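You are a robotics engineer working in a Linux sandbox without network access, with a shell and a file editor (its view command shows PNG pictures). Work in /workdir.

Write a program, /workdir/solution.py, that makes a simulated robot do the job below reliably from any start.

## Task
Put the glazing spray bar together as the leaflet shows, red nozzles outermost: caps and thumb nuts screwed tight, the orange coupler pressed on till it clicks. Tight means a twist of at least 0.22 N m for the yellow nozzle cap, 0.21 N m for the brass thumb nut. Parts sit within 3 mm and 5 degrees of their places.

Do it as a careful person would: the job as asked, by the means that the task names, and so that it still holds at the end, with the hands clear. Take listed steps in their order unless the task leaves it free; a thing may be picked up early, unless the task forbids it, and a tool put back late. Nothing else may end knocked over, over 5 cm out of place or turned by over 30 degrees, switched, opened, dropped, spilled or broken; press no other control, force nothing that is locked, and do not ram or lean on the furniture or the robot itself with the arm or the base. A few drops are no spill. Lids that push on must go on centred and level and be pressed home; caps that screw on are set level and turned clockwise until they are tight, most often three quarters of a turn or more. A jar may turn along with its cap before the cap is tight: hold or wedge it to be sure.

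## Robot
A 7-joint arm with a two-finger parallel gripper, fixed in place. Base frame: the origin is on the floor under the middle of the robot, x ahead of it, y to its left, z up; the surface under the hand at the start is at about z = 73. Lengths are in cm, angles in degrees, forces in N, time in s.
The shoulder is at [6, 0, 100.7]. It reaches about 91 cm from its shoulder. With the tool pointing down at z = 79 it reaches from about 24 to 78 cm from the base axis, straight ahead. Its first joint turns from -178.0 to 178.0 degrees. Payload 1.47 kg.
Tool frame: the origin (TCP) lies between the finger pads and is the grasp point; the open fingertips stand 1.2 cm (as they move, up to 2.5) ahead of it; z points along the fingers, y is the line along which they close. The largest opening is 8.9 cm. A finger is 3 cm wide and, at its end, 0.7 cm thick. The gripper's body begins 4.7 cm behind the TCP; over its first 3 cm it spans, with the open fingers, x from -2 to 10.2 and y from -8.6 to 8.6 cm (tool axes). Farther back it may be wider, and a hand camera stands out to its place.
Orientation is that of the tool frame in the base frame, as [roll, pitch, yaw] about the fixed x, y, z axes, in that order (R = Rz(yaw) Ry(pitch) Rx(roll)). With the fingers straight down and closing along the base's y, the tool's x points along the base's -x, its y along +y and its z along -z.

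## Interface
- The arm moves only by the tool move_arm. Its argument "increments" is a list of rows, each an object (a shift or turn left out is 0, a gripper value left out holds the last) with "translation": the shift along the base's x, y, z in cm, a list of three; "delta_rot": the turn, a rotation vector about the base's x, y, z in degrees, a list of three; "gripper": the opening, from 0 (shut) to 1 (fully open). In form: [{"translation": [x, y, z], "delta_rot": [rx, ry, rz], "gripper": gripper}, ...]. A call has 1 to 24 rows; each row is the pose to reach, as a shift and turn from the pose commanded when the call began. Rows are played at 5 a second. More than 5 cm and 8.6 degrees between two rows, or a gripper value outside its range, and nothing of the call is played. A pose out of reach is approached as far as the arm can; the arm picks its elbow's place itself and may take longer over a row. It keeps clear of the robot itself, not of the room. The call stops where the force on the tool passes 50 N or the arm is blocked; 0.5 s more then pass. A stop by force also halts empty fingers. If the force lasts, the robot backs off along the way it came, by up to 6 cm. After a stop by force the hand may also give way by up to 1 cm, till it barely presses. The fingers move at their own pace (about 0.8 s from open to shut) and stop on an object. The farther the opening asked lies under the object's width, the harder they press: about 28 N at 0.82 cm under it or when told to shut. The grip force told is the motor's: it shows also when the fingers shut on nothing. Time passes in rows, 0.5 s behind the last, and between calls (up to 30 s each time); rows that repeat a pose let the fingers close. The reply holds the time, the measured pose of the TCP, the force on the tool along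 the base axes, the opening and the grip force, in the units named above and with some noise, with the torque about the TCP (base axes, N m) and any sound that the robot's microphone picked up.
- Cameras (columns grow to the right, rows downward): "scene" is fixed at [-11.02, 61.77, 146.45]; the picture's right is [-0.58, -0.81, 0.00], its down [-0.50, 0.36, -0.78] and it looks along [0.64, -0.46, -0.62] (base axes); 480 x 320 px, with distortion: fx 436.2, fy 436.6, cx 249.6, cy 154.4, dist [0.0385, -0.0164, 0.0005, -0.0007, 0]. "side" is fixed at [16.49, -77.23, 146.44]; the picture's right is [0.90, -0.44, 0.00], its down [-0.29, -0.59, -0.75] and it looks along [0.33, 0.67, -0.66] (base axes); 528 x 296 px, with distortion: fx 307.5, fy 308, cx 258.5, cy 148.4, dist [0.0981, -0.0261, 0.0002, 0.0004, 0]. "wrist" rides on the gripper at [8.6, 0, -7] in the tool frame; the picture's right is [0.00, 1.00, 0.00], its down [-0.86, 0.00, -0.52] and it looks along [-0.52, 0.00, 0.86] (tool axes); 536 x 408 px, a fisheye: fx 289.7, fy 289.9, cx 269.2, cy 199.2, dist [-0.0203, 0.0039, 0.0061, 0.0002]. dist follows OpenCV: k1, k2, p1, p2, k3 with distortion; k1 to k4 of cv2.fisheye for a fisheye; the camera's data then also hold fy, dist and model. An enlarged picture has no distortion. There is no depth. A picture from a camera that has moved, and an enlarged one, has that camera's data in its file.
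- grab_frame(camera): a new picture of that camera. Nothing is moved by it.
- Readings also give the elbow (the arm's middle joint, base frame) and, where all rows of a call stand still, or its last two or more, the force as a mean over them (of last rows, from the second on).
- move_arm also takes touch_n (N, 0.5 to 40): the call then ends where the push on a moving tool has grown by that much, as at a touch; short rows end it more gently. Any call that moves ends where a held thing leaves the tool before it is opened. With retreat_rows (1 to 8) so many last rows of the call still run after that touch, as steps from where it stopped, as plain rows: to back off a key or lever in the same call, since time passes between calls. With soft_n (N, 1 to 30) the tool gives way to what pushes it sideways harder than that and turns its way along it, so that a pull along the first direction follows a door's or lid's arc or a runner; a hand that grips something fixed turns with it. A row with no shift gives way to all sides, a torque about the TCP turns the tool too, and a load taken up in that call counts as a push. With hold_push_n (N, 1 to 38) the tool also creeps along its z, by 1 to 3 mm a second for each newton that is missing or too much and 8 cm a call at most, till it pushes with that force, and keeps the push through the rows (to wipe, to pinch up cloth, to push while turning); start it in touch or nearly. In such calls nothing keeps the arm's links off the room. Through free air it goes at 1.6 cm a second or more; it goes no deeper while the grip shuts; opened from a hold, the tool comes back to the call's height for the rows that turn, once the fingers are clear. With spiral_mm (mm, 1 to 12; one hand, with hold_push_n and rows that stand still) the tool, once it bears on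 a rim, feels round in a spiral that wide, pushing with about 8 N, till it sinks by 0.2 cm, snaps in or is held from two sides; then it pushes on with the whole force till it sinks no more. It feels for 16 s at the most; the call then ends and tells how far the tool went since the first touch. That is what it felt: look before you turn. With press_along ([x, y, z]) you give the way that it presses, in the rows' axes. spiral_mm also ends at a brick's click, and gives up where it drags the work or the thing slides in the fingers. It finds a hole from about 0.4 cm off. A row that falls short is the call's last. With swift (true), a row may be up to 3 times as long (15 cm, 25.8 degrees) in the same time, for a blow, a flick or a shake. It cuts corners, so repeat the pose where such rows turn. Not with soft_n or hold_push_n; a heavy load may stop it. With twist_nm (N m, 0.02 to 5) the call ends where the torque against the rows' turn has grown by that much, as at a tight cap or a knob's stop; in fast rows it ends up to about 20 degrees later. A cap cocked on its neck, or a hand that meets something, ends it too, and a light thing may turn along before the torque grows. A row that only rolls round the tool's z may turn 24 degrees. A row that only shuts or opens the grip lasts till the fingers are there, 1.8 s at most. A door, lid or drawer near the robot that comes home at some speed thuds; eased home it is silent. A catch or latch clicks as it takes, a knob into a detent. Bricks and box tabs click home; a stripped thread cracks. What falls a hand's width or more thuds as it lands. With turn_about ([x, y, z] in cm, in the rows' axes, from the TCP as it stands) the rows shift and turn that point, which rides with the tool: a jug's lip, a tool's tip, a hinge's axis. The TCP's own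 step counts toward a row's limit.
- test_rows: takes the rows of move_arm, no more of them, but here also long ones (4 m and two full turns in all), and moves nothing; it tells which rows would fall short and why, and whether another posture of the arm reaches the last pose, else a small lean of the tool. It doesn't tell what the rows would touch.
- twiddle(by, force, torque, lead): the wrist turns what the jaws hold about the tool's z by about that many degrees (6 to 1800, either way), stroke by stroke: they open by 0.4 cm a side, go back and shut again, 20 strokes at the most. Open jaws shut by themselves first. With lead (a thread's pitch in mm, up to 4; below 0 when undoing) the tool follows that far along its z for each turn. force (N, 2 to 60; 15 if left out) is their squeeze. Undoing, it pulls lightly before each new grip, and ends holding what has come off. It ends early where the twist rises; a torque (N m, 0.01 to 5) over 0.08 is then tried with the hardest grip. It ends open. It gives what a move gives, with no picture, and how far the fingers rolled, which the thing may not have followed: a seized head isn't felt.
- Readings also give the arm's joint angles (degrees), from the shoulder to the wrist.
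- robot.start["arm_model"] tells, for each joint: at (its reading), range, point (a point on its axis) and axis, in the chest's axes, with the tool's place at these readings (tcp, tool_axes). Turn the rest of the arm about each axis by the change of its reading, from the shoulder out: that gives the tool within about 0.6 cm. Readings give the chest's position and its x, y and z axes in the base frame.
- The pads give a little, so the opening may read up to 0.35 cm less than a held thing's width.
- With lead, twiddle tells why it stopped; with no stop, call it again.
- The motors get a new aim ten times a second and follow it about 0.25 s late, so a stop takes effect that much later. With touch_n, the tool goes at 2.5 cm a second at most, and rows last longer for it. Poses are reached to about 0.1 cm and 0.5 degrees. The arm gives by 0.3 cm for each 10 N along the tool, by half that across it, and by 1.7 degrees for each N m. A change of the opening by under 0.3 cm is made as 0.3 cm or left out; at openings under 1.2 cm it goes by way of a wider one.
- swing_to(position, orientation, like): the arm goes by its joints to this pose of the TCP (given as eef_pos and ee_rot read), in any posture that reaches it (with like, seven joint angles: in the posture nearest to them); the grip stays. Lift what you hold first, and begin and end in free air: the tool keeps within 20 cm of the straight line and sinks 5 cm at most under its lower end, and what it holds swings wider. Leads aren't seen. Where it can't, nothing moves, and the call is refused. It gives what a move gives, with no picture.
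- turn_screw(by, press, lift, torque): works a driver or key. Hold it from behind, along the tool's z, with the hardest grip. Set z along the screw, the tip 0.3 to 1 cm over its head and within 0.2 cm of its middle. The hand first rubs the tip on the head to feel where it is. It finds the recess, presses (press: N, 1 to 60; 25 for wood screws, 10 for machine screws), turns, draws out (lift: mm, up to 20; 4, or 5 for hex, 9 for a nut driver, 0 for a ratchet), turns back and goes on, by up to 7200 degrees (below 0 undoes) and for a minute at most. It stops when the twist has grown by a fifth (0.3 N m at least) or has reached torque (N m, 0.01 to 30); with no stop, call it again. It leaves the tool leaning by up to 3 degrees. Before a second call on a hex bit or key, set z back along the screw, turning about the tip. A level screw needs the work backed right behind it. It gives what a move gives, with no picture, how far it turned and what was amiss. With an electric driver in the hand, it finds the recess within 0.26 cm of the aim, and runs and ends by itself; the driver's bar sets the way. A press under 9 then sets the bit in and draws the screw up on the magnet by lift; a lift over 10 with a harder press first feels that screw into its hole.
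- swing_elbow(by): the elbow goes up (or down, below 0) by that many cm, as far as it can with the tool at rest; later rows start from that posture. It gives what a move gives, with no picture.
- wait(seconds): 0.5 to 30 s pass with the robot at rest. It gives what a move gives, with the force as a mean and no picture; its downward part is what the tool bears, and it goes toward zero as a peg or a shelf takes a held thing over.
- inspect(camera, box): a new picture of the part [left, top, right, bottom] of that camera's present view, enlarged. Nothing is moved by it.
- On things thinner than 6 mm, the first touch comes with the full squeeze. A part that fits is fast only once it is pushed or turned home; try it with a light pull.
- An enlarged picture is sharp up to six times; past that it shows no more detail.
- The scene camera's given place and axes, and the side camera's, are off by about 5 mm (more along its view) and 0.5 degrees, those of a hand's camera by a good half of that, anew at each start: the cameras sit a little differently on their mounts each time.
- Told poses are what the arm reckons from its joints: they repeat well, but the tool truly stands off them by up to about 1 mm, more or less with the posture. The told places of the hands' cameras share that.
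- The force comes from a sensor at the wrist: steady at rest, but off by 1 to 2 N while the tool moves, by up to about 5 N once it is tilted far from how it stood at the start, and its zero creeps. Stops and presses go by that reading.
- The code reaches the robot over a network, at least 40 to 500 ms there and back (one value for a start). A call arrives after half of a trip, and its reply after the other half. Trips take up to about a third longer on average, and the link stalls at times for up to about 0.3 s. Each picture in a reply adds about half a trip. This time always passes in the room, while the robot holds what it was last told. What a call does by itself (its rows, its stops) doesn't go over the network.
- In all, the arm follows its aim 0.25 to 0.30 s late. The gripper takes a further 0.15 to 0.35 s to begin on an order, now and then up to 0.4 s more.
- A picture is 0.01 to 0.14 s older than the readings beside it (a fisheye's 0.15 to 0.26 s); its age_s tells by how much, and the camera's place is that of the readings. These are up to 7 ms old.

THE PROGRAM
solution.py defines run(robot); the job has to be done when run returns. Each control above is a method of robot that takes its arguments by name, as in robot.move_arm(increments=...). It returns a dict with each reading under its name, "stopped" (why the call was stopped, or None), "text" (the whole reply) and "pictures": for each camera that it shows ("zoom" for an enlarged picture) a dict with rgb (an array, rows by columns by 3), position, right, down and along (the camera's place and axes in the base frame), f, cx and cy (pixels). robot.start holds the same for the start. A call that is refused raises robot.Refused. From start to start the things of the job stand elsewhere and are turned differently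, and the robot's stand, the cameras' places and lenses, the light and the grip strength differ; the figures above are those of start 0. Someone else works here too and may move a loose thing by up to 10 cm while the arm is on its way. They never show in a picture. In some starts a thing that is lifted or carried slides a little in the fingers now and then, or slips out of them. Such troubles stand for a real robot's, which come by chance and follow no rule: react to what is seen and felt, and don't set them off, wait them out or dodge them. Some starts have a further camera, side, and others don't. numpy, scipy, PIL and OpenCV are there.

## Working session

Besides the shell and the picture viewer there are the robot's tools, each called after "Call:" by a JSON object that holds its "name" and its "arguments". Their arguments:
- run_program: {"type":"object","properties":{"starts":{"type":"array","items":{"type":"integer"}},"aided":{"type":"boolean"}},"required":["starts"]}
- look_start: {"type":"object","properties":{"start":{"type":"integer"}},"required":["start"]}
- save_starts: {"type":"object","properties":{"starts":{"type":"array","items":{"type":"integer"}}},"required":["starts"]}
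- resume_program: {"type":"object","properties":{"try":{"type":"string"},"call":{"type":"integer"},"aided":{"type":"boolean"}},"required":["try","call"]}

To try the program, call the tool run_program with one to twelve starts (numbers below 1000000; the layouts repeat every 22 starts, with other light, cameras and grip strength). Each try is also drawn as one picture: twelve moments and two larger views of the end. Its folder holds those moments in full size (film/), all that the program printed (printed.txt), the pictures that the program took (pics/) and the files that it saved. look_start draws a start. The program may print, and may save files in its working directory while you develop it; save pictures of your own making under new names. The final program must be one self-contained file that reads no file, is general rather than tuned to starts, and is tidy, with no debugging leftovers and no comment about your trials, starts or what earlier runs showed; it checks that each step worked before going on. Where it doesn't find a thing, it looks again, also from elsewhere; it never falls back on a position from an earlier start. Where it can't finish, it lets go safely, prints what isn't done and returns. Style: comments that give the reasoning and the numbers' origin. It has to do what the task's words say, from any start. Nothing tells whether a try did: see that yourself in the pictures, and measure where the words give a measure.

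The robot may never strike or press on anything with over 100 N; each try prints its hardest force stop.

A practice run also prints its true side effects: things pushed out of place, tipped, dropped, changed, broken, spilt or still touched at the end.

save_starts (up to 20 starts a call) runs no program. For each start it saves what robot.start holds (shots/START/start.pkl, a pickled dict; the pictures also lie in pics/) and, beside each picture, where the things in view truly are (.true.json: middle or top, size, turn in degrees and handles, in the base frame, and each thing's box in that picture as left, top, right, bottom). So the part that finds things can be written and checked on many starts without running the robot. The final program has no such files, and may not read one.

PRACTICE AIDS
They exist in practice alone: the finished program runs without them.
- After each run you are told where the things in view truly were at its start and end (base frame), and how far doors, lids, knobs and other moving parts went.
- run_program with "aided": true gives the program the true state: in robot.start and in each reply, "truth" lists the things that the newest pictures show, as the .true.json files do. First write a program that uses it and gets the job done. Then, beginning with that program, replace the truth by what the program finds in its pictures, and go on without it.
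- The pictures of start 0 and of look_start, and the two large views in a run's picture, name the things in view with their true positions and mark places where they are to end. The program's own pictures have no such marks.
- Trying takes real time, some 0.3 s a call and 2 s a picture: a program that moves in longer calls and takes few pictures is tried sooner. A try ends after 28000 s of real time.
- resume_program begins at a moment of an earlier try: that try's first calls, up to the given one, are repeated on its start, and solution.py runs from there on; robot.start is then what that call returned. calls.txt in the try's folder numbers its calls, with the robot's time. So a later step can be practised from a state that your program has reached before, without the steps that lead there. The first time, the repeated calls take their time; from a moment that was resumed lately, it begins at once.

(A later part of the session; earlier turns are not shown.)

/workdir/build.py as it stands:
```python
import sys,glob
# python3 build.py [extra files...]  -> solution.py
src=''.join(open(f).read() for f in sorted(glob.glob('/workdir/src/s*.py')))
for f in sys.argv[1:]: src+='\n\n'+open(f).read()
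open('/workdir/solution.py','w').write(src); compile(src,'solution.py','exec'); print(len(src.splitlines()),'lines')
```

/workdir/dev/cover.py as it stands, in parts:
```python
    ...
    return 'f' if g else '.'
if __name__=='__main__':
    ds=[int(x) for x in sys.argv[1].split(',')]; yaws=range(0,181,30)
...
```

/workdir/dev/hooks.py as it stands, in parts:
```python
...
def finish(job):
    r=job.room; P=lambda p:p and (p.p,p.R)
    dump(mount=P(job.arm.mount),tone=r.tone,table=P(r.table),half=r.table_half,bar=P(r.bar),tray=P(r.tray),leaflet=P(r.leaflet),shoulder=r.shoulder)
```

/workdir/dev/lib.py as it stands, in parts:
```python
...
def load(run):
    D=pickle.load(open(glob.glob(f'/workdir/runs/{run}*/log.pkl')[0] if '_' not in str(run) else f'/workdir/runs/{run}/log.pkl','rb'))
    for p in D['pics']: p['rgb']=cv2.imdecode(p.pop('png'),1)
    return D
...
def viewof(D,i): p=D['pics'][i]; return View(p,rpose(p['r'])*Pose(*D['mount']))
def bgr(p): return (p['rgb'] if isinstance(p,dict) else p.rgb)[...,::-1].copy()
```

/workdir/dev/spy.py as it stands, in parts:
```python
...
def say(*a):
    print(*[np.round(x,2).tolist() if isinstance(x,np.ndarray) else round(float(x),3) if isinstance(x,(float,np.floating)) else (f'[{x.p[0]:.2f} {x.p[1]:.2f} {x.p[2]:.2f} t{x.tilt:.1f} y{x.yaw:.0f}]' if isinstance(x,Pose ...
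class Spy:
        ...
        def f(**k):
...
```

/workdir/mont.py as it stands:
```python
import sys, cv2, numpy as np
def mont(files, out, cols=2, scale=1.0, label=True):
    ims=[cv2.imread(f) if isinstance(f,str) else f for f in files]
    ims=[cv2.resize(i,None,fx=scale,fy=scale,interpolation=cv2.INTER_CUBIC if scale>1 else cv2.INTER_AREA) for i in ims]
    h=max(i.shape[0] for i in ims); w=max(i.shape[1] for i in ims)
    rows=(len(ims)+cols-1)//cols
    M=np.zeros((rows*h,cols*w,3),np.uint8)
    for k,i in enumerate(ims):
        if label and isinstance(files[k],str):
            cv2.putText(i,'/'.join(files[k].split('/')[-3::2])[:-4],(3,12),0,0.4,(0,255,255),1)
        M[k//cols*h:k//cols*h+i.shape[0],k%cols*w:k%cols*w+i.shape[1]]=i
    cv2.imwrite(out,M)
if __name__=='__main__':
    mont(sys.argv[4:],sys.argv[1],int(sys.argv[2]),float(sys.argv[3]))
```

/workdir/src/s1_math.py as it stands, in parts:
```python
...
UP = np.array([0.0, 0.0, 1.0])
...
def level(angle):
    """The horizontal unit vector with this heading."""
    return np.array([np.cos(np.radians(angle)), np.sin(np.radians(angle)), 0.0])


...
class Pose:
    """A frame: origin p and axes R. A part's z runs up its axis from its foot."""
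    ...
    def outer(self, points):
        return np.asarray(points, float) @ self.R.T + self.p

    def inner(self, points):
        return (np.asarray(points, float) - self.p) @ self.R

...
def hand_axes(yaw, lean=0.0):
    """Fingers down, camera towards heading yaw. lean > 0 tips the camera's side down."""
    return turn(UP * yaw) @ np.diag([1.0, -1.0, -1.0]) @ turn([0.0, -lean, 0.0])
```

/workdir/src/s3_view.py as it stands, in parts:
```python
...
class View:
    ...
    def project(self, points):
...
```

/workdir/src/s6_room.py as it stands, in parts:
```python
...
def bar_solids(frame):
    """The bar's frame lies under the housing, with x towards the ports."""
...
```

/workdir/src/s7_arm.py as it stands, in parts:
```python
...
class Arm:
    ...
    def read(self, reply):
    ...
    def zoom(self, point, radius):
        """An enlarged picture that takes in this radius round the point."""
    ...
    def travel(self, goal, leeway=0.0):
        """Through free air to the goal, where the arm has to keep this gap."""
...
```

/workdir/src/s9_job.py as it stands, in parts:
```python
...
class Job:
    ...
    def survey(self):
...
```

```bash
cd /workdir && cat src/s8_plan.py; cat dev/drop.py dev/full.py dev/hooks.py dev/spy.py dev/lib.py dev/pics.py
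```

```text
# ---------------------------------------------------------------- choosing grasps and places

PAD_HALF = 1.5
# Leaning farther, the camera (32 degrees) or the hand's body (-62) would meet the table.
LEANS = range(-62, 33, 2)


def backed_off(pose, share=1.0):
    """The pose from which the hand looks at a part and closes in on it."""
    return pose.shifted(share * (2.5 * UP - 3.0 * pose.axis))


class Grasp:
    """The tool's pose round a part of this width. Unless the part can go straight to its
    seat, it is put down again with the hand at lean_after, from drop cm over the table."""

    def __init__(self, pose, width, merit=0.0, lean_after=None, drop=0.0):
        self.pose, self.width, self.merit = pose, width, merit
        self.lean_after, self.drop = lean_after, drop
        self.opening = width + 1.1


def corner_grasp(place, axes, lean, width):
    """The pose of a leaning hand whose pads reach round the point 9 mm over place with
    their lower corners, so that the point is as far from the tip as from the side."""
    side = np.sign(lean)
    corner = place + 0.9 * side * np.tan(np.radians(45 - abs(lean))) * level(heading(axes[:, 0]))
    return Pose(corner - axes @ [PAD_HALF * side, 0, fingertip(width)], axes)


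def upright_grasps(part, lean):
    """Along the part's axis, or leaning, which adds reach and needs less room."""
    kind, width = part.kind, 2 * part.kind.girth
    for yaw in range(0, 360, 15):
        axes = swing(UP, part.pose.axis) @ hand_axes(yaw, lean)
        pose = corner_grasp(part.pose.at(kind.tips), axes, lean, width)
        # With the fingers along the cover's length, the camera sees both of its holes.
        merit = 0.5 * abs(axes[:, 1] @ part.pose.R[:, 1]) if kind is COVER else 0.0
        yield Grasp(pose, width, merit, lean or None)


def turning_grasps(part, rest):
    """Across a toppled part, such that a change of the hand's lean brings it to the tilt rest."""
    kind, pose, width = part.kind, part.pose, 2 * part.kind.radius
    change, floor = pose.tilt - rest, pose.p[2] - kind.foot_height(pose.tilt)
    if pose.tilt > 168:
        ways = [(yaw, side) for yaw in range(0, 360, 30) for side in (1, -1)]
    else:
        ways = [(heading(pose.axis), 1), (heading(pose.axis) + 180, -1)]
    # Where the part meets the pad: along its band, across the pad, and back from the tip.
    low, high = kind.band[0] + 0.15, kind.band[1] - 0.15
    along, x, depth = (a.ravel() for a in np.meshgrid(
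        np.linspace(low, high, 5), np.linspace(-1.15, 1.15, 24), np.linspace(0.25, 1.0, 7)))

    def corner_height(lean, tilt):
        sine, cosine = np.sin(np.radians(lean)), np.cos(np.radians(lean))
        return (kind.foot_height(tilt) + along * np.cos(np.radians(tilt))
                - PAD_HALF * abs(sine) + x * sine - depth * cosine)

    for yaw, side in ways:
        for lean in LEANS[::1 if change > 75 else 3]:
            after = lean - side * change
            if not LEANS[0] <= after <= LEANS[-1]:
                continue
            drop = np.maximum(0.25 - corner_height(after, rest), 0)
            merit = np.minimum(depth, PAD_HALF - np.abs(x)) - drop - 0.1 * np.abs(along - (low + high) / 2)
            # A part that is to stand may fall no more than 3 mm; one that is to lie, 15.
            merit[(corner_height(lean, pose.tilt) < 0.25) | (drop > (0.3 if rest < 60 else 1.5))] = -9
            i = merit.argmax()
            if merit[i] > -9:
                axes = hand_axes(yaw, lean)
                tool = Pose(pose.at(along[i]) - axes @ [x[i], 0, fingertip(width) - depth[i]], axes)
                yield Grasp(tool, width, merit[i] - 0.004 * (abs(lean) + abs(after)), after, drop[i])


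def endwise_grasps(part):
    """By the two ends of a lying part, to fetch it from where its sides can't be reached."""
    kind, tilt = part.kind, part.pose.tilt
    # Where its two ends stand along the ground, from its foot.
    back, front = -kind.foot_height(tilt - 90), kind.foot_height(tilt + 90)
    place = part.pose.p + (back + front) / 2 * level(heading(part.pose.axis))
    place[2] += 0.25 - kind.foot_height(tilt)
    for yaw in heading(part.pose.axis) + np.array([90, -90]):
        for lean in (0, -15, 15, -28, 28, -40, -50, -60):
            pose = corner_grasp(place, hand_axes(yaw, lean), lean, front - back)
            grasp = Grasp(pose, front - back, -0.01 * abs(lean), lean)
            grasp.opening += 0.6
            yield grasp


class Planner:
    """Picks, among possible poses of the hand, those that the arm reaches with room to spare."""

    def __init__(self, arm):
        self.arm, self.room, self.kinematics = arm, arm.room, arm.kinematics
        self.setbacks = 0

    def whim(self, angle):
        """A cost that grows with each setback and points another way, so that no choice is made twice."""
        return 0.12 * min(self.setbacks, 4) * (1 + np.cos(np.radians(angle - 137.5 * self.setbacks)))

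    def leeway(self, pose, outline, solids):
        """The least gap on the way in to this pose, up to 1.2 cm; below 0 if it can't be had."""
        ends = [self.kinematics.solve(backed_off(pose, share)) for share in (1, 0)]
        if any(joints is None for joints in ends) or pose.outer(outline)[:, 2].min() < self.room.z + 0.1:
            return -1.0
        gaps = [distances(backed_off(pose, share).outer(outline), solids).min() for share in (0, 0.25, 0.55, 1)]
        return min(1.2, self.arm.links_gap(ends[1]), *gaps)

    def effort(self, pose):
        """A small cost for rolling the hand far, and for ending near the wrist's limit."""
        roll = self.kinematics.roll(pose)
        return (0.0015 * abs(roll - self.kinematics.roll(self.arm.pose)) + 0.001 * max(abs(roll) - 120, 0)
                + self.whim(pose.yaw))

    def best_grasp(self, grasps, part, need):
        solids, best = self.room.solids([part]), (-9.0, None)
        for grasp in grasps:
            for narrower in (0.0, 0.55):
                gap = self.leeway(grasp.pose, hand_points(grasp.opening - narrower), solids)
                if gap > 0.1 or gap <= -1.0:
                    break
            merit = gap + grasp.merit - narrower - self.effort(grasp.pose)
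            if gap > need and merit > best[0]:
                grasp.opening -= narrower
                best = merit, grasp
        return best[1]

    def gaining_grasp(self, part, need=0.1):
        """A grasp with which the part goes to its seat, or is put down more upright."""
        if part.pose.tilt < 30:
            return self.best_grasp(upright_grasps(part, 0), part, need)
        for rest in part.kind.rests:
            if rest < part.pose.tilt - 25:
                grasp = self.best_grasp(turning_grasps(part, rest), part, need)
                if grasp:
                    return grasp
        return None

    def fetching_grasp(self, part, need=0.1):
        """A grasp that just moves the part, as it lies, to where there is more room."""
        if part.pose.tilt < 30:
            families = [chain(*(upright_grasps(part, lean) for lean in leans))
                        for leans in ((-12, 12), (-20, 20), (-28, 28), (-38, 32), (-48,), (-58,))]
        else:
            families = [turning_grasps(part, part.pose.tilt), endwise_grasps(part)]
        return next(filter(None, (self.best_grasp(family, part, need) for family in families)), None)

    def grasp(self, part):
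        """The best grasp that keeps 1 mm clear. The neighbours' places are only good to 5 mm, so
        where there is none, one that seems to overlap by that much is worth a gentle try."""
        for need in (0.1, -0.2, -0.5):
            grasp = self.gaining_grasp(part, need) or self.fetching_grasp(part, need)
            if grasp:
                break
        return grasp

    def viewpoint(self, point, roll=None):
        """A pose from which the camera has a close and steep view of the point."""
        solids, outline = self.room.solids(), self.arm.outline(self.arm.opening)
        bearing = self.kinematics.bearing(point)
        roll = self.kinematics.roll(self.arm.pose) if roll is None else roll
        for distance, lean in product((8, 13, 20), (0, -20, 20, -38)):
            for turned in sorted(range(-150, 151, 30), key=lambda r: abs(r - roll)):
                axes = hand_axes(bearing + turned, lean)
                pose = Pose(point - axes @ [2, 0, distance], axes)
                joints = self.kinematics.solve(pose)
                if joints is not None and self.arm.gap(joints, outline, solids) > 2:
                    return pose
        raise NoWay("no place to look from")

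    def free_spots(self, near):
        """Bare places on the table within easy reach: the roomiest and nearest first."""
        room = self.room
        x, y = room.table_half - 9
        spots = room.table.outer(lattice((-x, x), (-y, y), (0, 0), 3.0))
        reach = np.linalg.norm((spots - room.shoulder)[:, :2], axis=1)
        spots = spots[(reach > 38) & (reach < 62)]
        gaps = distances(spots + UP, room.solids())
        merit = np.minimum(gaps, 8) - 0.05 * np.linalg.norm(spots - near, axis=1)
        kept = []
        for i in np.argsort(5 * self.whim(9 * spots[:, 0] + 7 * spots[:, 1]) - merit):
            if gaps[i] > 3 and all(across(spots[i], spot) > 6 for spot in kept):
                kept.append(spots[i])
        return kept[:12]

    def put_down(self, lean, drop):
        """The tool's pose that sets the held part on the table, ready for its next grasp."""
        arm, kind = self.arm, self.arm.held.kind
        solids, outline, second_best = self.room.solids(), hand_points(arm.opening + 1.1), None
        for spot in self.free_spots(arm.pose.p):
            poses = []
            for yaw in range(0, 360, 20):
                part = Pose(np.zeros(3), hand_axes(yaw, lean)) * arm.hold
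                shift = spot - part.at(kind.height / 2)
                shift[2] = spot[2] + drop + kind.foot_height(part.tilt) - part.p[2]
                pose = Pose(shift, hand_axes(yaw, lean))
                # A fingertip that would be the lowest thing lets the part fall that much farther.
                poses.append(pose.shifted(UP * max(0, spot[2] + 0.2 - pose.outer(outline)[:, 2].min())))
            for pose in sorted(poses, key=self.effort):
                if self.leeway(pose, outline, solids) > 1.0:
                    second_best = second_best or pose
                    if self.gaining_grasp(Part(kind, pose * arm.hold)):
                        return pose
        if not second_best:
            raise Setback("no free place on the table")
        return second_best

    def free_rolls(self, point, opening):
        """The longest run of rolls in which the hand, fingers down at point, is clear."""
        bearing, runs = self.kinematics.bearing(point), [[]]
        for roll in range(-135, 136, 15):
            pose = Pose(point, hand_axes(bearing + roll))
            if self.leeway(pose, hand_points(opening), self.room.tall_solids()) > 0.8:
                runs[-1].append(roll)
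            else:
                runs.append([])
        run = max(runs, key=len)
        if len(run) < 3:
            raise Setback("no room for the hand at the bar")
        return run
# recovery test: opens the fingers once per chosen seat on the way to it
RNG=[None]; DROPPED=set(); _hover=Job.hover
def hover_(job,seat,rolls):
    arm=job.arm; i=job.room.seats.index(seat)
    if RNG[0] is None: RNG[0]=np.random.default_rng(int(abs(job.room.bar.p[0])*1000))
    rng=RNG[0]
    if i not in DROPPED and (i in(0,13,14,16) or rng.random()<0.45):
        DROPPED.add(i); a=arm.pose; b=(job.room.bar*seat.home).p; t=rng.uniform(0.3,1.05)
        p=a.p+(b-a.p)*t+np.append(rng.normal(0,1,2),0); p[2]=job.room.z+rng.uniform(13,18)
        with suppress(NoWay): arm.travel(Pose(p,hand_axes(job.kinematics.bearing(p)+rng.uniform(-90,90),rng.uniform(-12,12))))
        say('TESTDROP',seat.kind.name,job.room.bar.inner(arm.pose.p)); arm.held=None; arm.grip(arm.opening+2); arm.rest()
        raise Setback('test drop')
    DROPPED.add(i); _hover(job,seat,rolls)
Job.hover=hover_
_work=Job.work
def work_(job):
    for _ in range(3):
        _work(job)
        seat=next((s for s in job.room.seats if not s.done),None)
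        if not seat: break
        say('GAVE UP',seat.kind.name); print('GAVE UP',seat.kind.name)
        if seat.kind in(COVER,): break
        for s in job.room.seats:
            if s is seat or s.under is seat and seat.kind is not FILTER or s.under and s.under.under is seat and seat.kind is STRAINER: s.done=s.skipped=True
Job.work=work_
Room.fitted=property(lambda self:[Part(s.kind,self.bar*s.home) for s in self.seats if s.done and self.bar and not hasattr(s,'skipped')])
_run=run; JOBS=[]; hook(Job,'__init__',lambda a,r,t:JOBS.append(a[0]))
def run(robot):
    try: _run(Spy(robot))
    finally: finish(JOBS[0])
def hook(owner,name,show):
    f=getattr(owner,name) if not isinstance(owner,dict) else owner[name]
    def g(*a,**k):
        old=TAG[0]
        if name in('look_at','look_at_held','aim','look_at_seat','calibrate','measure_bar','sweep'): TAG[0]=name
        t=time.process_time()
        try: r=f(*a,**k)
        finally: TAG[0]=old
        show(a,r,time.process_time()-t); return r
    if isinstance(owner,dict): owner[name]=g
    else: setattr(owner,name,g)
def note(**k): PICS[-1].update({a:(b.p,b.R) if isinstance(b,Pose) else b for a,b in k.items()})
SHAPES={k.shape:k.name for k in(FILTER,STRAINER,RED,GREEN,CAP,COVER,NUT,COUPLER)}; SHAPES.update({HOUSING:'housing',PORT:'port',STUD:'stud'})
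G=globals()
hook(G,'fit',lambda a,r,t:(say(' fit',TAG[0] or '-',SHAPES[a[1]],'d',r[0].p-a[2].p,'tilt',round(r[0].tilt,1),'m',r[1],'pic',len(PICS)-1),r[1]>PICS[-1].get('merit',0) and note(shape=SHAPES[a[1]],guess=a[2],pose=r[0],merit=r[1])))
hook(G,'examine',lambda a,r,t:(say(' examine',a[1].kind.name,a[1].pose,'->',r[1].name,r[2],'m',r[0],'pic',len(PICS)-1,f'{t:.1f}s'),note(shape=r[1].name,kind0=a[1].kind.name,guess=a[1].pose,pose=r[2],merit=r[0],examined=a[1].examined)))
def held_(a,r,t):
    arm=a[0].arm; say(' held',r,arm.hold.p,'axis',arm.hold.axis,'m',round(max(REF[-5:]),2),'pic',len(PICS)-1); note(shape=arm.held.kind.name,pose=arm.pose*arm.hold,merit=max(REF[-5:]))
REF=[]; hook(G,'refine',lambda a,r,t:REF.append(r[1]))
hook(Job,'look_at_held',held_)
hook(Job,'grab',lambda a,r,t:say(' grabbed',a[1].kind.name,'hold',a[0].arm.hold.p,'tool',a[2].pose,'after',a[2].lean_after,'drop',a[2].drop,'w',a[0].arm.opening))
hook(Job,'sink',lambda a,r,t:say(' sink short',r,'side',((a[0].arm.pose*a[0].arm.hold).p-(a[2]*a[0].arm.hold).p)[:2],'F',a[0].arm.force))
hook(Job,'screw',lambda a,r,t:(say(' screwed',round(r),round(sum(x for x in TURN if x<0)),'Tz',a[0].arm.torque[2]),TURN.clear()))
hook(Job,'press',lambda a,r,t:say(' pressed',r))
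TURN=[]; hook(Job,'stroke',lambda a,r,t:TURN.append(r))
hook(Job,'check',lambda a,r,t:say('CHECK',a[1].kind.name,a[1].done,'m',PICS[-1].get('merit'),r and a[0].room.bar.inner(r.p)-a[1].home.p,r and r.tilt))
hook(Job,'calibrate',lambda a,r,t:say('mount',a[0].arm.mount.p,'z',a[0].room.z))
hook(Job,'read_sweep',lambda a,r,t:say('SURVEY bar',a[0].room.bar,'tray',a[0].room.tray,'leaflet',a[0].room.leaflet,len(a[0].room.loose),' '.join(f'{p.kind.colour[:3]}({p.pose.p[0]:.0f},{p.pose.p[1]:.0f})' for p in a[0].room.loose)))
hook(Job,'measure_bar',lambda a,r,t:say('bar',a[0].room.bar))
hook(Planner,'put_down',lambda a,r,t:say(' put_down',r,f'{t:.1f}s'))
_si=Setback.__init__
def _init(s,*a): Exception.__init__(s,*a); say('SETBACK' if type(s) is Setback else ' noway',*a)
Setback.__init__=_init
def finish(job):
    r=job.room; P=lambda p:p and (p.p,p.R)
    dump(mount=P(job.arm.mount),tone=r.tone,table=P(r.table),half=r.table_half,bar=P(r.bar),tray=P(r.tray),leaflet=P(r.leaflet),shoulder=r.shoulder)
import pickle,time
LOG=open('log.txt','w'); PICS=[]; TAG=['']
def say(*a):
    print(*[np.round(x,2).tolist() if isinstance(x,np.ndarray) else round(float(x),3) if isinstance(x,(float,np.floating)) else (f'[{x.p[0]:.2f} {x.p[1]:.2f} {x.p[2]:.2f} t{x.tilt:.1f} y{x.yaw:.0f}]' if isinstance(x,Pose) else x) for x in a],file=LOG,flush=True)
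class Spy:
    def __init__(s,robot): s.r=robot; s.start=robot.start; s.Refused=robot.Refused; s.n=0; s.last=robot.start
    def fix(s):
        if 'wrist' not in s.start.get('pictures',{}): s.start=dict(s.start,pictures=s.r.grab_frame(camera='wrist')['pictures'])
        return s
    def __getattr__(s,name):
        def f(**k):
            try: r=getattr(s.r,name)(**k)
            except s.Refused as e: say('   REFUSED',name,str(e)[:200]); raise
            s.n+=1
            if name in('inspect','grab_frame'):
                for p in r['pictures'].values(): PICS.append(dict(p,tag=TAG[0],call=s.n,r={k:v for k,v in s.last.items() if k in('eef_pos','ee_rot','grip_width','joint angles')}))
                say(f'   #{s.n} pic {len(PICS)-1}'); return r
            s.last=r
            if name!='wait': say(f'   #{s.n} {name}',{a:b for a,b in k.items() if a not in('increments','position','orientation','like','turn_about')} or '',r['eef_pos'],'w',r['grip_width'],'gf',r['grip_force'],'F',r['force'],'Tz',r['wrist_torque'][2],*(['STOP',r['stopped']] if r['stopped'] else []),*[l for l in r['text'].split('\n') if any(w in l for w in('sound','heard','click','thud','crack'))])
            return r
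        return f
def dump(**k):
    for p in PICS:
        if 'rgb' in p: p['png']=cv2.imencode('.png',p.pop('rgb'))[1]
    pickle.dump(dict(k,pics=PICS),open('log.pkl','wb'))
import sys,glob,pickle,json,time; sys.path+=['/workdir']
for _f in sorted(glob.glob('/workdir/src/s*.py')): exec(compile(open(_f).read(),_f,'exec'))
from mont import mont
def overlay(v,sh,pose,screens=(),im=None):
    im=v.rgb[...,::-1].copy() if im is None else im; P,T=visible_edges(v,sh,pose,screens)
    for u in v.project(pose.outer(P)): cv2.circle(im,tuple((u*16).round().astype(int)),16,(255,255,255) if im[int(u[1]),int(u[0])].mean()<110 else (0,0,255),-1,cv2.LINE_AA,4)
    return im
def truth(s):
    T={}
    for f in glob.glob(f'/workdir/shots/{s}/pics/*.true.json'):
        for t in json.load(open(f))['things']: T[(t['name'],tuple(t['centre']))]=t
    return list(T.values())
def load(run):
    D=pickle.load(open(glob.glob(f'/workdir/runs/{run}*/log.pkl')[0] if '_' not in str(run) else f'/workdir/runs/{run}/log.pkl','rb'))
    for p in D['pics']: p['rgb']=cv2.imdecode(p.pop('png'),1)
    return D
def rpose(r): return Pose(r['eef_pos'],Rotation.from_euler('xyz',r['ee_rot'],degrees=True).as_matrix())
def viewof(D,i): p=D['pics'][i]; return View(p,rpose(p['r'])*Pose(*D['mount']))
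def bgr(p): return (p['rgb'] if isinstance(p,dict) else p.rgb)[...,::-1].copy()
exec(open('/workdir/dev/lib.py').read())
KN={k.name:k.shape for k in(FILTER,STRAINER,RED,GREEN,CAP,COVER,NUT,COUPLER)}; KN.update(housing=HOUSING,port=PORT,stud=STUD)
ims=[]; C={}
for a in sys.argv[3:]:
    run,i=a.split(':'); run=run.replace('/','_start'); D=C.get(run) or C.setdefault(run,load(run)); i=int(i); v=viewof(D,i); p=D['pics'][i]
    im=overlay(v,KN[p['shape']],Pose(*p['pose'])) if 'pose' in p else bgr(v)
    cv2.putText(im,a,(5,25),0,0.8,(0,255,255),2); ims.append(im)
mont(ims,'tmp/m.png',int(sys.argv[1]),float(sys.argv[2]))
```

```bash
cd /workdir && for f in runs/01[5-9]_start*/log.txt; do grep -n -B4 "slipped\|got away" $f | cut -c1-190 | sed "s|^|${f:5:11} |"; done | head -90
```

```text
015_start0/ 1198-   #1131 pic 210
015_start0/ 1199- held False [0.22, 0.0, 4.89] axis [0.02, -0.01, -1.0] m 0.37 pic 210
015_start0/ 1200- put_down [48.60 -29.61 77.91 t180.0 y-40] 0.1s
015_start0/ 1201-   #1132 swing_to  [48.04, -29.93, 82.25] w 0.0 gf 22.6 F [1.1, 0.8, 0.6] Tz 0.0 STOP the held thing left the tool; the commanded pose is now the measured one
015_start0/ 1202:SETBACK the orange coupler slipped out of the fingers
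017_start5/ 157-   #153 move_arm {'touch_n': 6} [30.54, 31.82, 78.46] w 1.92 gf 28.1 F [0.0, -0.1, -0.3] Tz -0.01
017_start5/ 158-   #154 move_arm {'touch_n': 6} [30.54, 31.82, 82.48] w 1.92 gf 28.0 F [0.4, 0.1, 0.1] Tz -0.01
017_start5/ 159- grabbed blue strainer hold [0.06, 0.0, 4.5] tool [30.46 31.84 77.46 t179.7 y180] after None drop 0.0 w 1.92
017_start5/ 160-   #155 swing_to  [44.28, 18.49, 86.91] w 0.0 gf 21.7 F [6.1, -12.4, 4.4] Tz 0.01 STOP the held thing left the tool; the commanded pose is now the measured one
017_start5/ 161:SETBACK the blue strainer slipped out of the fingers
017_start5/ --
017_start5/ 971-   #902 pic 141
017_start5/ 972- held True [-1.48, 0.0, 2.96] axis [0.87, 0.0, -0.48] m 0.76 pic 141
017_start5/ 973- put_down [35.93 -27.60 75.76 t119.1 y80] 0.1s
017_start5/ 974-   #903 swing_to  [30.61, -10.54, 81.7] w 0.0 gf 20.4 F [0.4, 0.5, 0.6] Tz 0.01 STOP the held thing left the tool; the commanded pose is now the measured one
017_start5/ 975:SETBACK the orange coupler slipped out of the fingers
017_start9/ 455-   #415 move_arm {'touch_n': 3} [31.13, 17.77, 76.31] w 4.52 gf 0.1 F [-0.3, -0.2, 0.0] Tz -0.01
017_start9/ 456-   #416 move_arm  [31.11, 17.77, 76.3] w 3.56 gf 26.9 F [-0.3, -0.1, 0.0] Tz -0.01
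017_start9/ 457-   #417 move_arm {'touch_n': 6} [31.08, 17.76, 77.3] w 3.56 gf 28.2 F [-0.4, -0.2, -0.3] Tz 0.0
017_start9/ 458-   #418 move_arm {'touch_n': 6} [31.14, 17.75, 81.27] w 1.96 gf 1.6 F [-0.2, -0.1, 0.1] Tz -0.02 STOP stopped in row 9: the held thing left the tool; the commanded pose is now the measur
017_start9/ 459:SETBACK the yellow cap slipped out of the fingers
018_start9/ 690-   #633 move_arm {'touch_n': 6} [64.84, 2.12, 77.22] w 2.95 gf 27.7 F [-0.1, -0.5, -1.1] Tz -0.01
018_start9/ 691-   #634 move_arm {'touch_n': 6} [64.87, 2.12, 81.17] w 2.95 gf 28.4 F [0.0, -0.4, -1.3] Tz -0.01
018_start9/ 692- grabbed brass nut hold [-0.01, -0.0, 3.0] tool [64.78 2.06 76.19 t179.8 y-60] after None drop 0.0 w 2.95
018_start9/ 693-   #635 swing_to  [63.8, 11.32, 84.15] w 0.0 gf 21.8 F [-0.1, 0.6, -0.4] Tz -0.02 STOP the held thing left the tool; the commanded pose is now the measured one
018_start9/ 694:SETBACK the brass nut slipped out of the fingers
019_start5/ 1002- held True [-0.45, -0.01, 2.56] axis [-0.73, 0.0, -0.68] m 0.55 pic 254
019_start5/ 1003- put_down [33.64 -27.35 75.95 t175.3 y80] 0.1s
019_start5/ 1004-   #1035 swing_to  [33.24, -29.5, 91.06] w 1.96 gf 27.6 F [0.1, 0.4, -0.4] Tz -0.02
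019_start5/ 1005-   #1036 swing_to  [32.9, -27.68, 80.37] w 0.0 gf 20.3 F [-0.2, 0.4, 0.2] Tz 0.01 STOP the held thing left the tool; the commanded pose is now the measured one
019_start5/ 1006:SETBACK the red nozzle slipped out of the fingers
019_start5/ --
019_start5/ 1065-   #1099 move_arm {'touch_n': 6} [33.45, -55.1, 77.61] w 1.27 gf 27.5 F [-0.1, 0.0, 0.2] Tz 0.0
019_start5/ 1066-   #1100 move_arm {'touch_n': 6} [33.43, -55.07, 81.67] w 1.27 gf 27.8 F [-0.3, 0.0, 0.2] Tz -0.01
019_start5/ 1067- grabbed red nozzle hold [0.0, 0.0, 3.61] tool [33.42 -55.08 76.60 t179.9 y-120] after None drop 0.0 w 1.27
019_start5/ 1068-   #1101 swing_to  [55.81, -14.7, 89.06] w 0.0 gf 22.4 F [6.7, 12.5, 3.0] Tz 0.02 STOP the held thing left the tool; the commanded pose is now the measured one heard: thud
019_start5/ 1069:SETBACK the red nozzle slipped out of the fingers
019_start6/ 203-   #210 pic 50
019_start6/ 204- held True [-1.34, -0.01, 4.62] axis [0.2, 0.01, -0.98] m 0.43 pic 50
019_start6/ 205- put_down [38.56 52.41 77.85 t168.0 y0] 0.2s
019_start6/ 206-   #211 swing_to  [46.46, 51.02, 82.8] w 0.0 gf 19.8 F [-0.9, 1.9, 0.5] Tz -0.07 STOP the held thing left the tool; the commanded pose is now the measured one
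019_start6/ 207:SETBACK the blue strainer slipped out of the fingers
```

```bash
cd /workdir && for f in runs/019_start*/log.txt; do echo == $f; grep "TESTDROP\|SETBACK\|GAVE" $f | cut -c1-100 | uniq -c | awk '{$1=$1};1' | sed 's/SETBACK //' | tr '\n' ';' | cut -c1-1500; echo; done
```

```text
== runs/019_start0/log.txt
1 TESTDROP white filter [2.56, 4.89, 16.26];1 test drop;1 TESTDROP blue strainer [29.92, 3.73, 17.78];1 test drop;8 the fingers met something on their way to the blue strainer;1 no green nozzle was found that could be picked up;2 GAVE UP green nozzle;1 GAVE UP red nozzle;

== runs/019_start1/log.txt
1 the white filter isn't where it was;1 TESTDROP white filter [9.61, 0.83, 16.64];1 test drop;1 TESTDROP blue strainer [6.93, -0.38, 16.18];1 test drop;1 TESTDROP blue strainer [-7.8, -2.43, 16.67];1 test drop;3 the blue strainer isn't where it was;1 no blue strainer was found that could be picked up;2 the blue strainer isn't where it was;1 the fingers met something on their way to the blue strainer;2 the blue strainer isn't where it was;1 GAVE UP blue strainer;3 the blue strainer isn't where it was;1 no blue strainer was found that could be picked up;2 the blue strainer isn't where it was;2 the fingers met something on their way to the blue strainer;1 the blue strainer isn't where it was;1 GAVE UP blue strainer;9 the bar isn't as expected;1 GAVE UP red nozzle;

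== runs/019_start3/log.txt
1 TESTDROP white filter [-2.2, 0.42, 15.24];1 test drop;1 TESTDROP blue strainer [7.88, 1.4, 14.43];1 test drop;1 TESTDROP blue strainer [26.56, 8.99, 16.65];1 test drop;1 the blue strainer is stuck;1 no blue strainer was found that could be picked up;1 the blue strainer isn't where it was;1 no blue strainer was found that could be picked up;1 the blue strainer isn't where it was;1 no blue strainer was found that could be picked up;1 the blue strainer isn't where it was;2 no blue strainer was found that could be picked up;1 GAVE UP blue strainer;9 the bar isn't as expected;1 GAVE UP red nozzle;9 the bar isn't as expected;1 GAVE UP green nozzle;

== runs/019_start5/log.txt
1 TESTDROP white filter [-0.79, 2.24, 16.48];1 test drop;2 the white filter isn't where it was;1 the bar isn't as expected;2 the white filter isn't where it was;1 the bar isn't as expected;1 no white filter was found that could be picked up;1 the bar isn't as expected;1 GAVE UP white filter;1 TESTDROP blue strainer [6.79, -1.27, 17.36];1 test drop;1 the fingers missed the blue strainer;1 the bar isn't as expected;1 TESTDROP blue strainer [22.43, -0.16, 14.25];1 test drop;1 TESTDROP blue strainer [18.5, 3.74, 13.44];1 test drop;1 the bar isn't as expected;1 TESTDROP red nozzle [25.95, -1.33, 15.79];1 test drop;1 the bar isn't as expected;2 the red nozzle slipped out of the fingers;1 TESTDROP yellow cap [20.65, 6.49, 17.54];1 test drop;1 TESTDROP yellow cap [31.65, 6.13, 16.93];1 test drop;1 the bar isn't as expected;1 the yellow cap isn't where it was;1 no yellow cap was found that could be picked up;1 the yellow cap isn't where it was;1 no yellow cap was found that could be picked up;5 the yellow cap isn't where it was;1 GAVE UP yellow cap;9 the bar isn't as expected;1 GAVE UP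 cover;

== runs/019_start6/log.txt
1 TESTDROP white filter [-6.36, -1.86, 17.84];1 test drop;1 TESTDROP blue strainer [11.87, 1.01, 13.7];1 test drop;1 the blue strainer slipped out of the fingers;1 TESTDROP blue strainer [16.59, 0.35, 17.98];1 test drop;1 the fingers met something on their way to the blue strainer;1 the blue strainer isn't where it was;1 the fingers met something on their way to the blue strainer;1 no blue strainer was found that could be picked up;1 the fingers met something on their way to the blue strainer;3 no blue strainer was found that could be picked up;1 the fingers met something on their way to the blue strainer;2 no blue strainer was found that could be picked up;1 the fingers met something on their way to the blue strainer;1 GAVE UP blue strainer;9 the bar isn't as expected;1 GAVE UP red nozzle;9 the bar isn't as expected;1 GAVE UP green nozzle;

== runs/019_start8/log.txt
1 TESTDROP white filter [2.93, 12.02, 17.24];1 test drop;1 the white filter isn't where it was;1 no white filter was found that could be picked up;2 the white filter isn't where it was;1 no white filter was found that could be picked up;2 the white filter isn't where it was;1 no white filter was found that could be picked up;1 GAVE UP white filter;1 TESTDROP blue strainer [18.36, -1.34, 17.32];1 test drop;1 no blue strainer was found that could be picked up;1 the fingers met something on their way to the blue strainer;1 TESTDROP blue strainer [24.29, -3.51, 14.81];1 test drop;1 TESTDROP red nozzle [27.96, -18.85, 14.65];1 test drop;1 TESTDROP yellow cap [7.0, -12.78, 17.59];1 test drop;1 TESTDROP yellow cap [12.62, -1.11, 13.24];1 test drop;2 the yellow cap isn't where it was;1 TESTDROP yellow cap [22.15, -1.34, 16.38];1 test drop;9 no yellow cap was found that could be picked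 up;1 GAVE UP yellow cap;9 the bar isn't as expected;1 GAVE UP cover;
```

```bash
cd /workdir
cat > dev/barov.py <<'EOF'
exec(open('/workdir/dev/lib.py').read())
def wire(v,im,solid,col=(0,0,255)):
    fr=Pose(solid[:3],solid[3:12].reshape(3,3)); hx,hy,hz,r=solid[12:16]
    ring=[]
    for sx,sy,a0 in((1,1,0),(-1,1,90),(-1,-1,180),(1,-1,270)):
        for a in np.linspace(a0,a0+90,7): ring.append(np.array([sx*hx,sy*hy,0])+r*level(a))
    ring=np.array(ring+ring[:1]); ring=np.vstack([np.linspace(a,b,12) for a,b in zip(ring,ring[1:])])
    for z in(-hz,hz):
        P=fr.outer(ring+z*UP); ok=v.camera.inner(P)[:,2]>1
        if ok.all(): cv2.polylines(im,[(v.project(P)*16).astype(np.int32)],False,col if z>0 else (255,0,0),1,cv2.LINE_AA,4)
if __name__=='__main__':
    ims=[];C={}
    for a in sys.argv[3:]:
        run,i=a.split(':'); run=run.replace('/','_start'); D=C.get(run) or C.setdefault(run,load(run)); i=int(i); v=viewof(D,i); im=bgr(v)
        for s in bar_solids(Pose(*D['bar'])): wire(v,im,s)
        cv2.putText(im,a,(5,25),0,0.8,(0,255,255),2); ims.append(im)
    mont(ims,'tmp/m.png',int(sys.argv[1]),float(sys.argv[2]))
EOF
for s in 1 3 6; do echo == $s; grep "examine blue\|SETBACK\|^bar" runs/019_start$s/log.txt | cut -c1-150 | sed -n '5,22p'; done
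```

```text
== 1
bar [41.11 12.40 73.07 t0.0 y-86]
 examine blue strainer [50.68 50.23 73.07 t0.0 y0] -> blue strainer [50.95 50.41 73.14 t0.5 y-0] m 0.862 pic 50 0.1s
SETBACK test drop
bar [41.11 12.40 73.07 t0.0 y-86]
 examine blue strainer [58.74 50.79 73.07 t0.0 y0] -> blue strainer [59.18 51.02 73.15 t0.4 y0] m 0.831 pic 61 0.1s
 examine blue strainer [43.61 49.03 73.11 t0.6 y15] -> blue strainer [43.54 49.01 73.09 t0.7 y15] m 0.842 pic 63 0.1s
 examine blue strainer [34.55 48.75 73.07 t0.0 y0] -> blue strainer [34.48 48.92 73.14 t0.4 y-0] m 0.857 pic 68 0.1s
SETBACK test drop
bar [41.11 12.40 73.07 t0.0 y-86]
 examine blue strainer [35.93 27.03 73.07 t0.0 y0] -> blue strainer [36.22 26.80 73.12 t0.6 y0] m 0.824 pic 79 0.1s
 examine blue strainer [34.23 9.90 73.07 t0.0 y0] -> blue strainer [33.41 9.87 73.80 t84.8 y-29] m 0.134 pic 84 0.5s
SETBACK the blue strainer isn't where it was
bar [41.11 12.40 73.07 t0.0 y-86]
 examine blue strainer [37.91 19.99 73.07 t0.0 y0] -> blue strainer [36.92 18.97 75.82 t176.9 y180] m 0.478 pic 95 0.6s
 examine blue strainer [36.92 18.97 75.82 t176.9 y180] -> blue strainer [38.95 18.61 75.88 t175.2 y-180] m 0.458 pic 96 0.6s
 examine blue strainer [38.95 18.61 75.88 t175.2 y-180] -> blue strainer [38.26 19.73 74.10 t89.3 y-81] m 0.316 pic 97 0.5s
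SETBACK the blue strainer isn't where it was
bar [41.11 12.40 73.07 t0.0 y-86]
== 3
 examine blue strainer [32.80 28.68 72.98 t0.4 y-20] -> blue strainer [32.84 28.68 72.98 t0.1 y-20] m 0.869 pic 43 0.1s
SETBACK test drop
bar [47.73 28.68 73.04 t0.0 y135]
 examine blue strainer [4.33 59.76 73.04 t0.0 y0] -> blue strainer [4.32 59.66 72.96 t0.3 y-0] m 0.909 pic 54 0.1s
 examine blue strainer [56.17 39.62 73.04 t0.0 y0] -> blue strainer [55.73 39.33 72.96 t0.3 y-0] m 0.837 pic 59 0.1s
 examine blue strainer [13.08 35.95 73.04 t0.0 y0] -> blue strainer [13.19 35.76 72.99 t0.1 y0] m 0.854 pic 64 0.1s
SETBACK test drop
bar [47.73 28.68 73.04 t0.0 y135]
 examine blue strainer [21.05 43.32 73.04 t0.0 y0] -> blue strainer [19.44 41.66 73.75 t82.1 y43] m 0.52 pic 75 0.6s
 examine blue strainer [19.44 41.66 73.75 t82.1 y43] -> blue strainer [19.20 42.12 73.60 t78.1 y39] m 0.791 pic 76 0.1s
 examine blue strainer [19.20 42.12 73.60 t78.1 y39] -> blue strainer [19.14 42.06 73.65 t78.5 y35] m 0.68 pic 77 0.5s
 examine blue strainer [19.07 37.10 73.56 t78.1 y-4] -> blue strainer [18.92 36.68 73.55 t78.4 y-10] m 0.787 pic 79 0.1s
 examine blue strainer [20.42 37.13 72.99 t0.3 y-20] -> blue strainer [20.37 37.15 72.98 t0.2 y-20] m 0.853 pic 81 0.1s
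 examine blue strainer [42.21 24.86 73.04 t0.0 y0] -> blue strainer [41.29 26.67 73.51 t78.4 y-67] m 0.764 pic 86 0.5s
 examine blue strainer [41.29 26.67 73.51 t78.4 y-67] -> blue strainer [41.25 26.73 73.64 t78.7 y-67] m 0.779 pic 87 0.1s
SETBACK the blue strainer is stuck
bar [48.22 29.12 73.04 t0.0 y136]
 examine blue strainer [41.48 26.11 73.04 t0.0 y0] -> blue strainer [40.51 27.94 73.62 t78.0 y-74] m 0.706 pic 98 0.5s
== 6
 examine blue strainer [38.25 52.40 72.96 t0.5 y15] -> blue strainer [38.27 52.45 72.99 t0.1 y15] m 0.837 pic 38 0.1s
SETBACK test drop
bar [54.11 -16.30 73.04 t0.0 y88]
 examine blue strainer [70.15 35.70 73.04 t0.0 y0] -> blue strainer [69.74 35.68 72.97 t1.1 y0] m 0.827 pic 49 0.1s
SETBACK the blue strainer slipped out of the fingers
bar [54.11 -16.30 73.04 t0.0 y88]
 examine blue strainer [53.35 48.30 73.04 t0.0 y0] -> blue strainer [52.99 48.08 73.00 t0.2 y-0] m 0.855 pic 61 0.1s
 examine blue strainer [42.15 28.35 73.04 t0.0 y0] -> blue strainer [42.17 28.28 73.01 t0.1 y-0] m 0.85 pic 66 0.1s
SETBACK test drop
bar [54.11 -16.30 73.04 t0.0 y88]
 examine blue strainer [40.05 51.45 73.04 t0.0 y0] -> blue strainer [38.08 52.11 73.61 t78.2 y-20] m 0.799 pic 77 0.5s
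 examine blue strainer [38.08 52.11 73.61 t78.2 y-20] -> blue strainer [38.05 52.10 73.55 t77.3 y-20] m 0.787 pic 78 0.1s
 examine blue strainer [38.25 52.36 73.04 t0.7 y-19] -> blue strainer [38.19 52.40 72.98 t0.4 y-19] m 0.848 pic 80 0.1s
 examine blue strainer [53.35 3.15 77.34 t0.0 y0] -> blue strainer [53.98 0.95 77.95 t77.5 y106] m 0.727 pic 85 0.8s
 examine blue strainer [53.98 0.95 77.95 t77.5 y106] -> blue strainer [54.09 1.04 78.20 t78.1 y106] m 0.781 pic 86 0.1s
 examine blue strainer [54.09 1.04 78.20 t78.1 y106] -> blue strainer [54.10 0.94 78.34 t77.7 y108] m 0.718 pic 87 0.7s
SETBACK the fingers met something on their way to the blue strainer
bar [54.11 -16.30 73.04 t0.0 y88]
```

```bash
cd /workdir && python3 - <<'EOF'
exec(open('dev/lib.py').read())
for s in (1,6,0):
    D=load(f'019_start{s}'); B=Pose(*D['bar'])
    out=[]
    for i,p in enumerate(D['pics']):
        if p['tag']!='sweep': continue
        v=viewof(D,i); q=B.inner(v.camera.p); out.append((i,np.round(q).astype(int).tolist()))
    print(s,out[:8])
EOF
python3 dev/barov.py 3 1.0 019/1:84 019/1:95 019/1:97 019/6:85 019/6:86 019/6:87
```

```text
1 []
6 []
0 []
```

View /workdir/tmp/m.png

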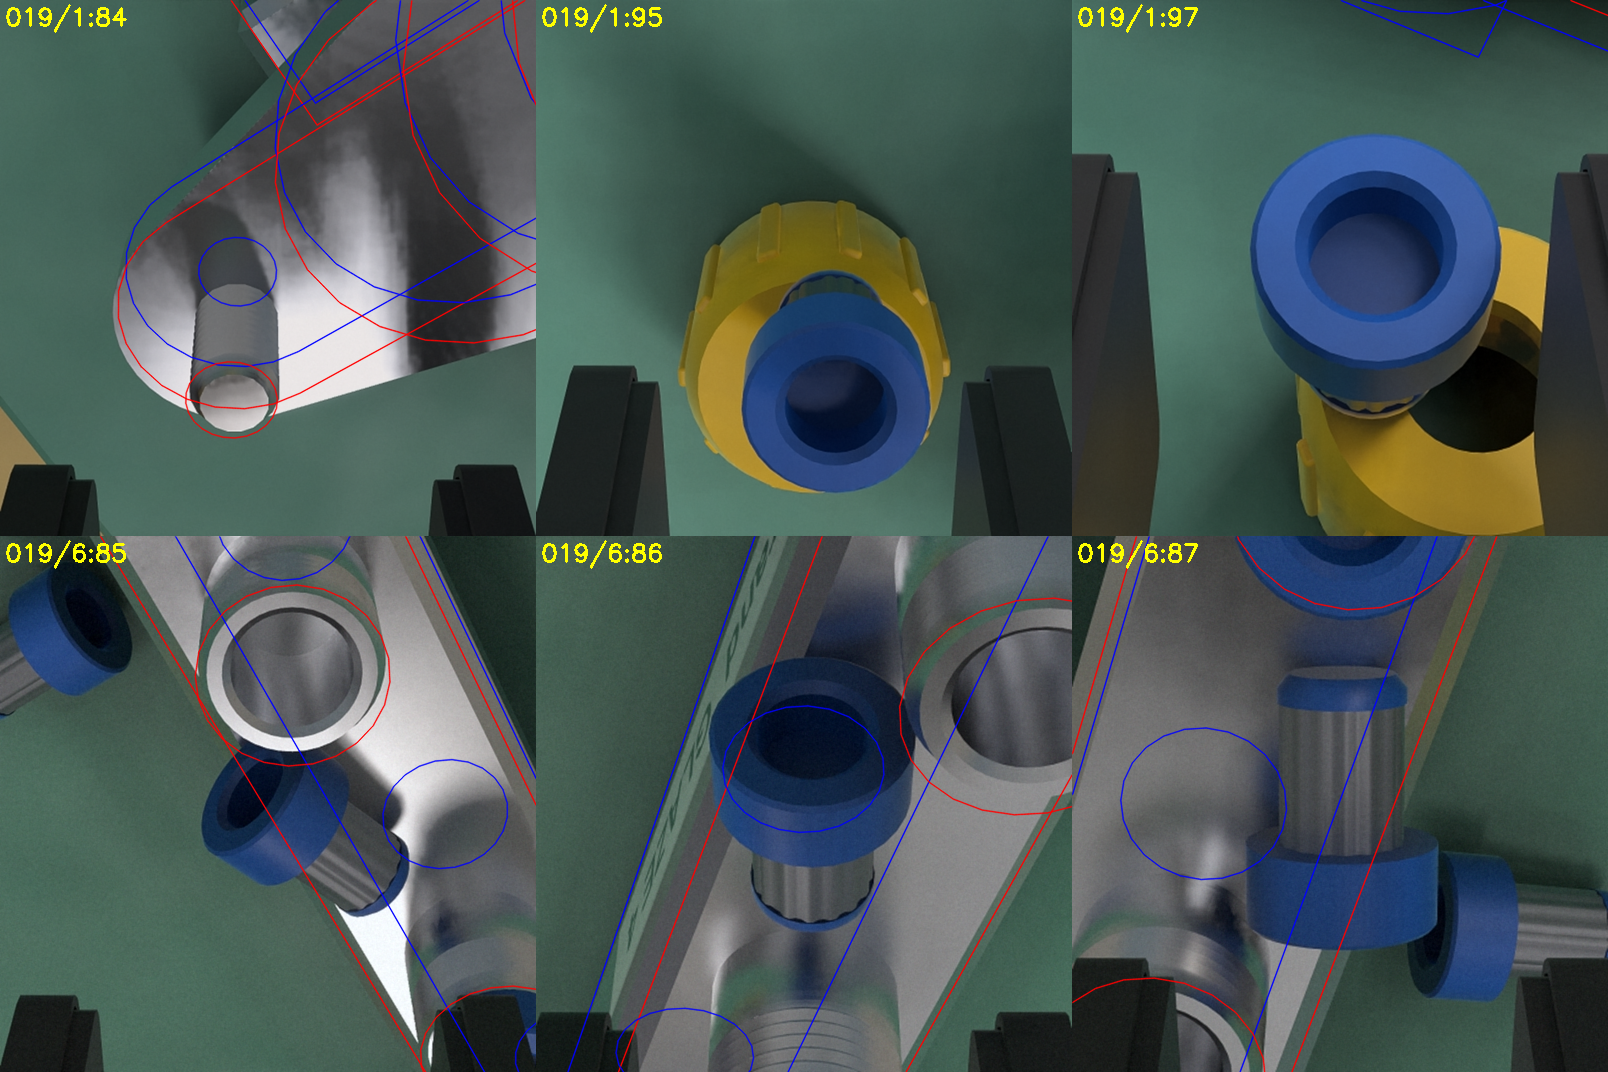

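```bash
cd /workdir && python3 - <<'EOF'
exec(open('dev/lib.py').read())
for s in (1,3,5,6,8,0):
    D=load(f'019_start{s}'); B=Pose(*D['bar'])
    out=[]
    for i,p in enumerate(D['pics']):
        v=viewof(D,i); q=B.inner(v.camera.p)
        if q[2]<13 and -20<q[0]<50 and abs(q[1])<25 and p.get('model')!='fisheye':
            out.append((i,np.round(q).astype(int).tolist(),int(v.f[0])))
    print(s,out[:14])
D=load('019_start3'); B=Pose(*D['bar'])
print([(i,np.round(B.inner(viewof(D,i).camera.p)).astype(int).tolist()) for i,p in enumerate(D['pics'][:40]) if p.get('model')=='fisheye'])
EOF
cat shots/0/pics/000_scene.true.json | python3 -c "
import json,sys
for t in json.load(sys.stdin)['things'][:3]: print(t)"
```

```text
1 [(43, [27, 15, 10], 1508), (44, [26, 15, 10], 1148), (130, [14, -11, 11], 1111), (199, [14, -11, 11], 1112)]
3 [(79, [16, 5, 12], 1613), (80, [15, 7, 9], 1495), (86, [13, 13, 11], 1117)]
5 [(154, [47, -5, 12], 1616), (155, [47, -5, 12], 1497), (170, [50, -20, 10], 1568), (171, [48, -19, 11], 1485), (182, [-7, 24, 13], 1616), (183, [-7, 25, 9], 1491)]
6 [(137, [-4, -17, 13], 1616), (138, [-4, -17, 10], 1546)]
8 [(185, [16, -14, 12], 1145), (186, [35, 0, 13], 1616), (187, [34, 0, 12], 1491), (269, [30, -20, 10], 1548), (270, [29, -20, 10], 1059), (285, [21, -12, 10], 1546), (286, [20, -12, 10], 1060)]
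0 []
[(0, [59, 11, 43]), (1, [36, 6, 43]), (2, [8, 6, 43]), (3, [-19, 8, 43]), (4, [-36, 9, 43]), (5, [-9, 7, 43]), (6, [19, 6, 43]), (7, [42, 12, 43]), (21, [-7, 0, 40]), (22, [17, -6, 40]), (23, [41, -1, 40]), (24, [56, 9, 40]), (25, [39, 9, 40]), (26, [24, 0, 40]), (27, [0, -5, 40]), (28, [-24, 1, 40])]
{'name': 'steel spray bar', 'centre': [57.9, -0.5, 76.8], 'size': [33.6, 14.2, 7.7], 'yaw': -91.0, 'tilt': 0, 'foot_top_z': [73.0, 80.7], 'box': [226, 101, 350, 186]}
{'name': 'blue strainer', 'centre': [70.3, 36.4, 74.3], 'size': [2.0, 2.0, 2.7], 'yaw': 7.0, 'tilt': 0, 'foot_top_z': [73.0, 75.7], 'box': [135, 169, 144, 182]}
{'name': 'red nozzle', 'centre': [71.6, 17.5, 74.0], 'size': [2.0, 2.0, 2.1], 'yaw': -19.0, 'tilt': 0, 'foot_top_z': [73.0, 75.1], 'box': [200, 143, 207, 151]}
```

```bash
cd /workdir && cat > dev/side.py <<'EOF'
def run(robot):
    job=Job(Spy(robot)); arm,room=job.arm,job.room
    try:
        job.survey(); TAG[0]='side'
        B=room.bar
        for target,yaws in(((0,0,3),(90,-90,180,135,-135,45,-45)),((29,0,2),(90,-90,0,45,-45)),((15,0,3),(90,-90))):
            for yaw in yaws:
                for d,h in((11,12),(13,14),(9,15)):
                    ax=hand_axes(B.yaw+yaw,32); t=B.outer(target)
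                    cam=t+level(B.yaw+yaw)*(d+6); cam[2]=room.z+h
                    pose=Pose(cam-ax@arm.mount.p,ax)
                    try: arm.travel(pose,1.0)
                    except NoWay: continue
                    arm.zoom(t,8.5); say('SIDE',target,yaw,len(PICS)-1); break
    finally: finish(job)
EOF
python3 build.py dev/spy.py dev/hooks.py dev/side.py
```

```text
1943 lines
```

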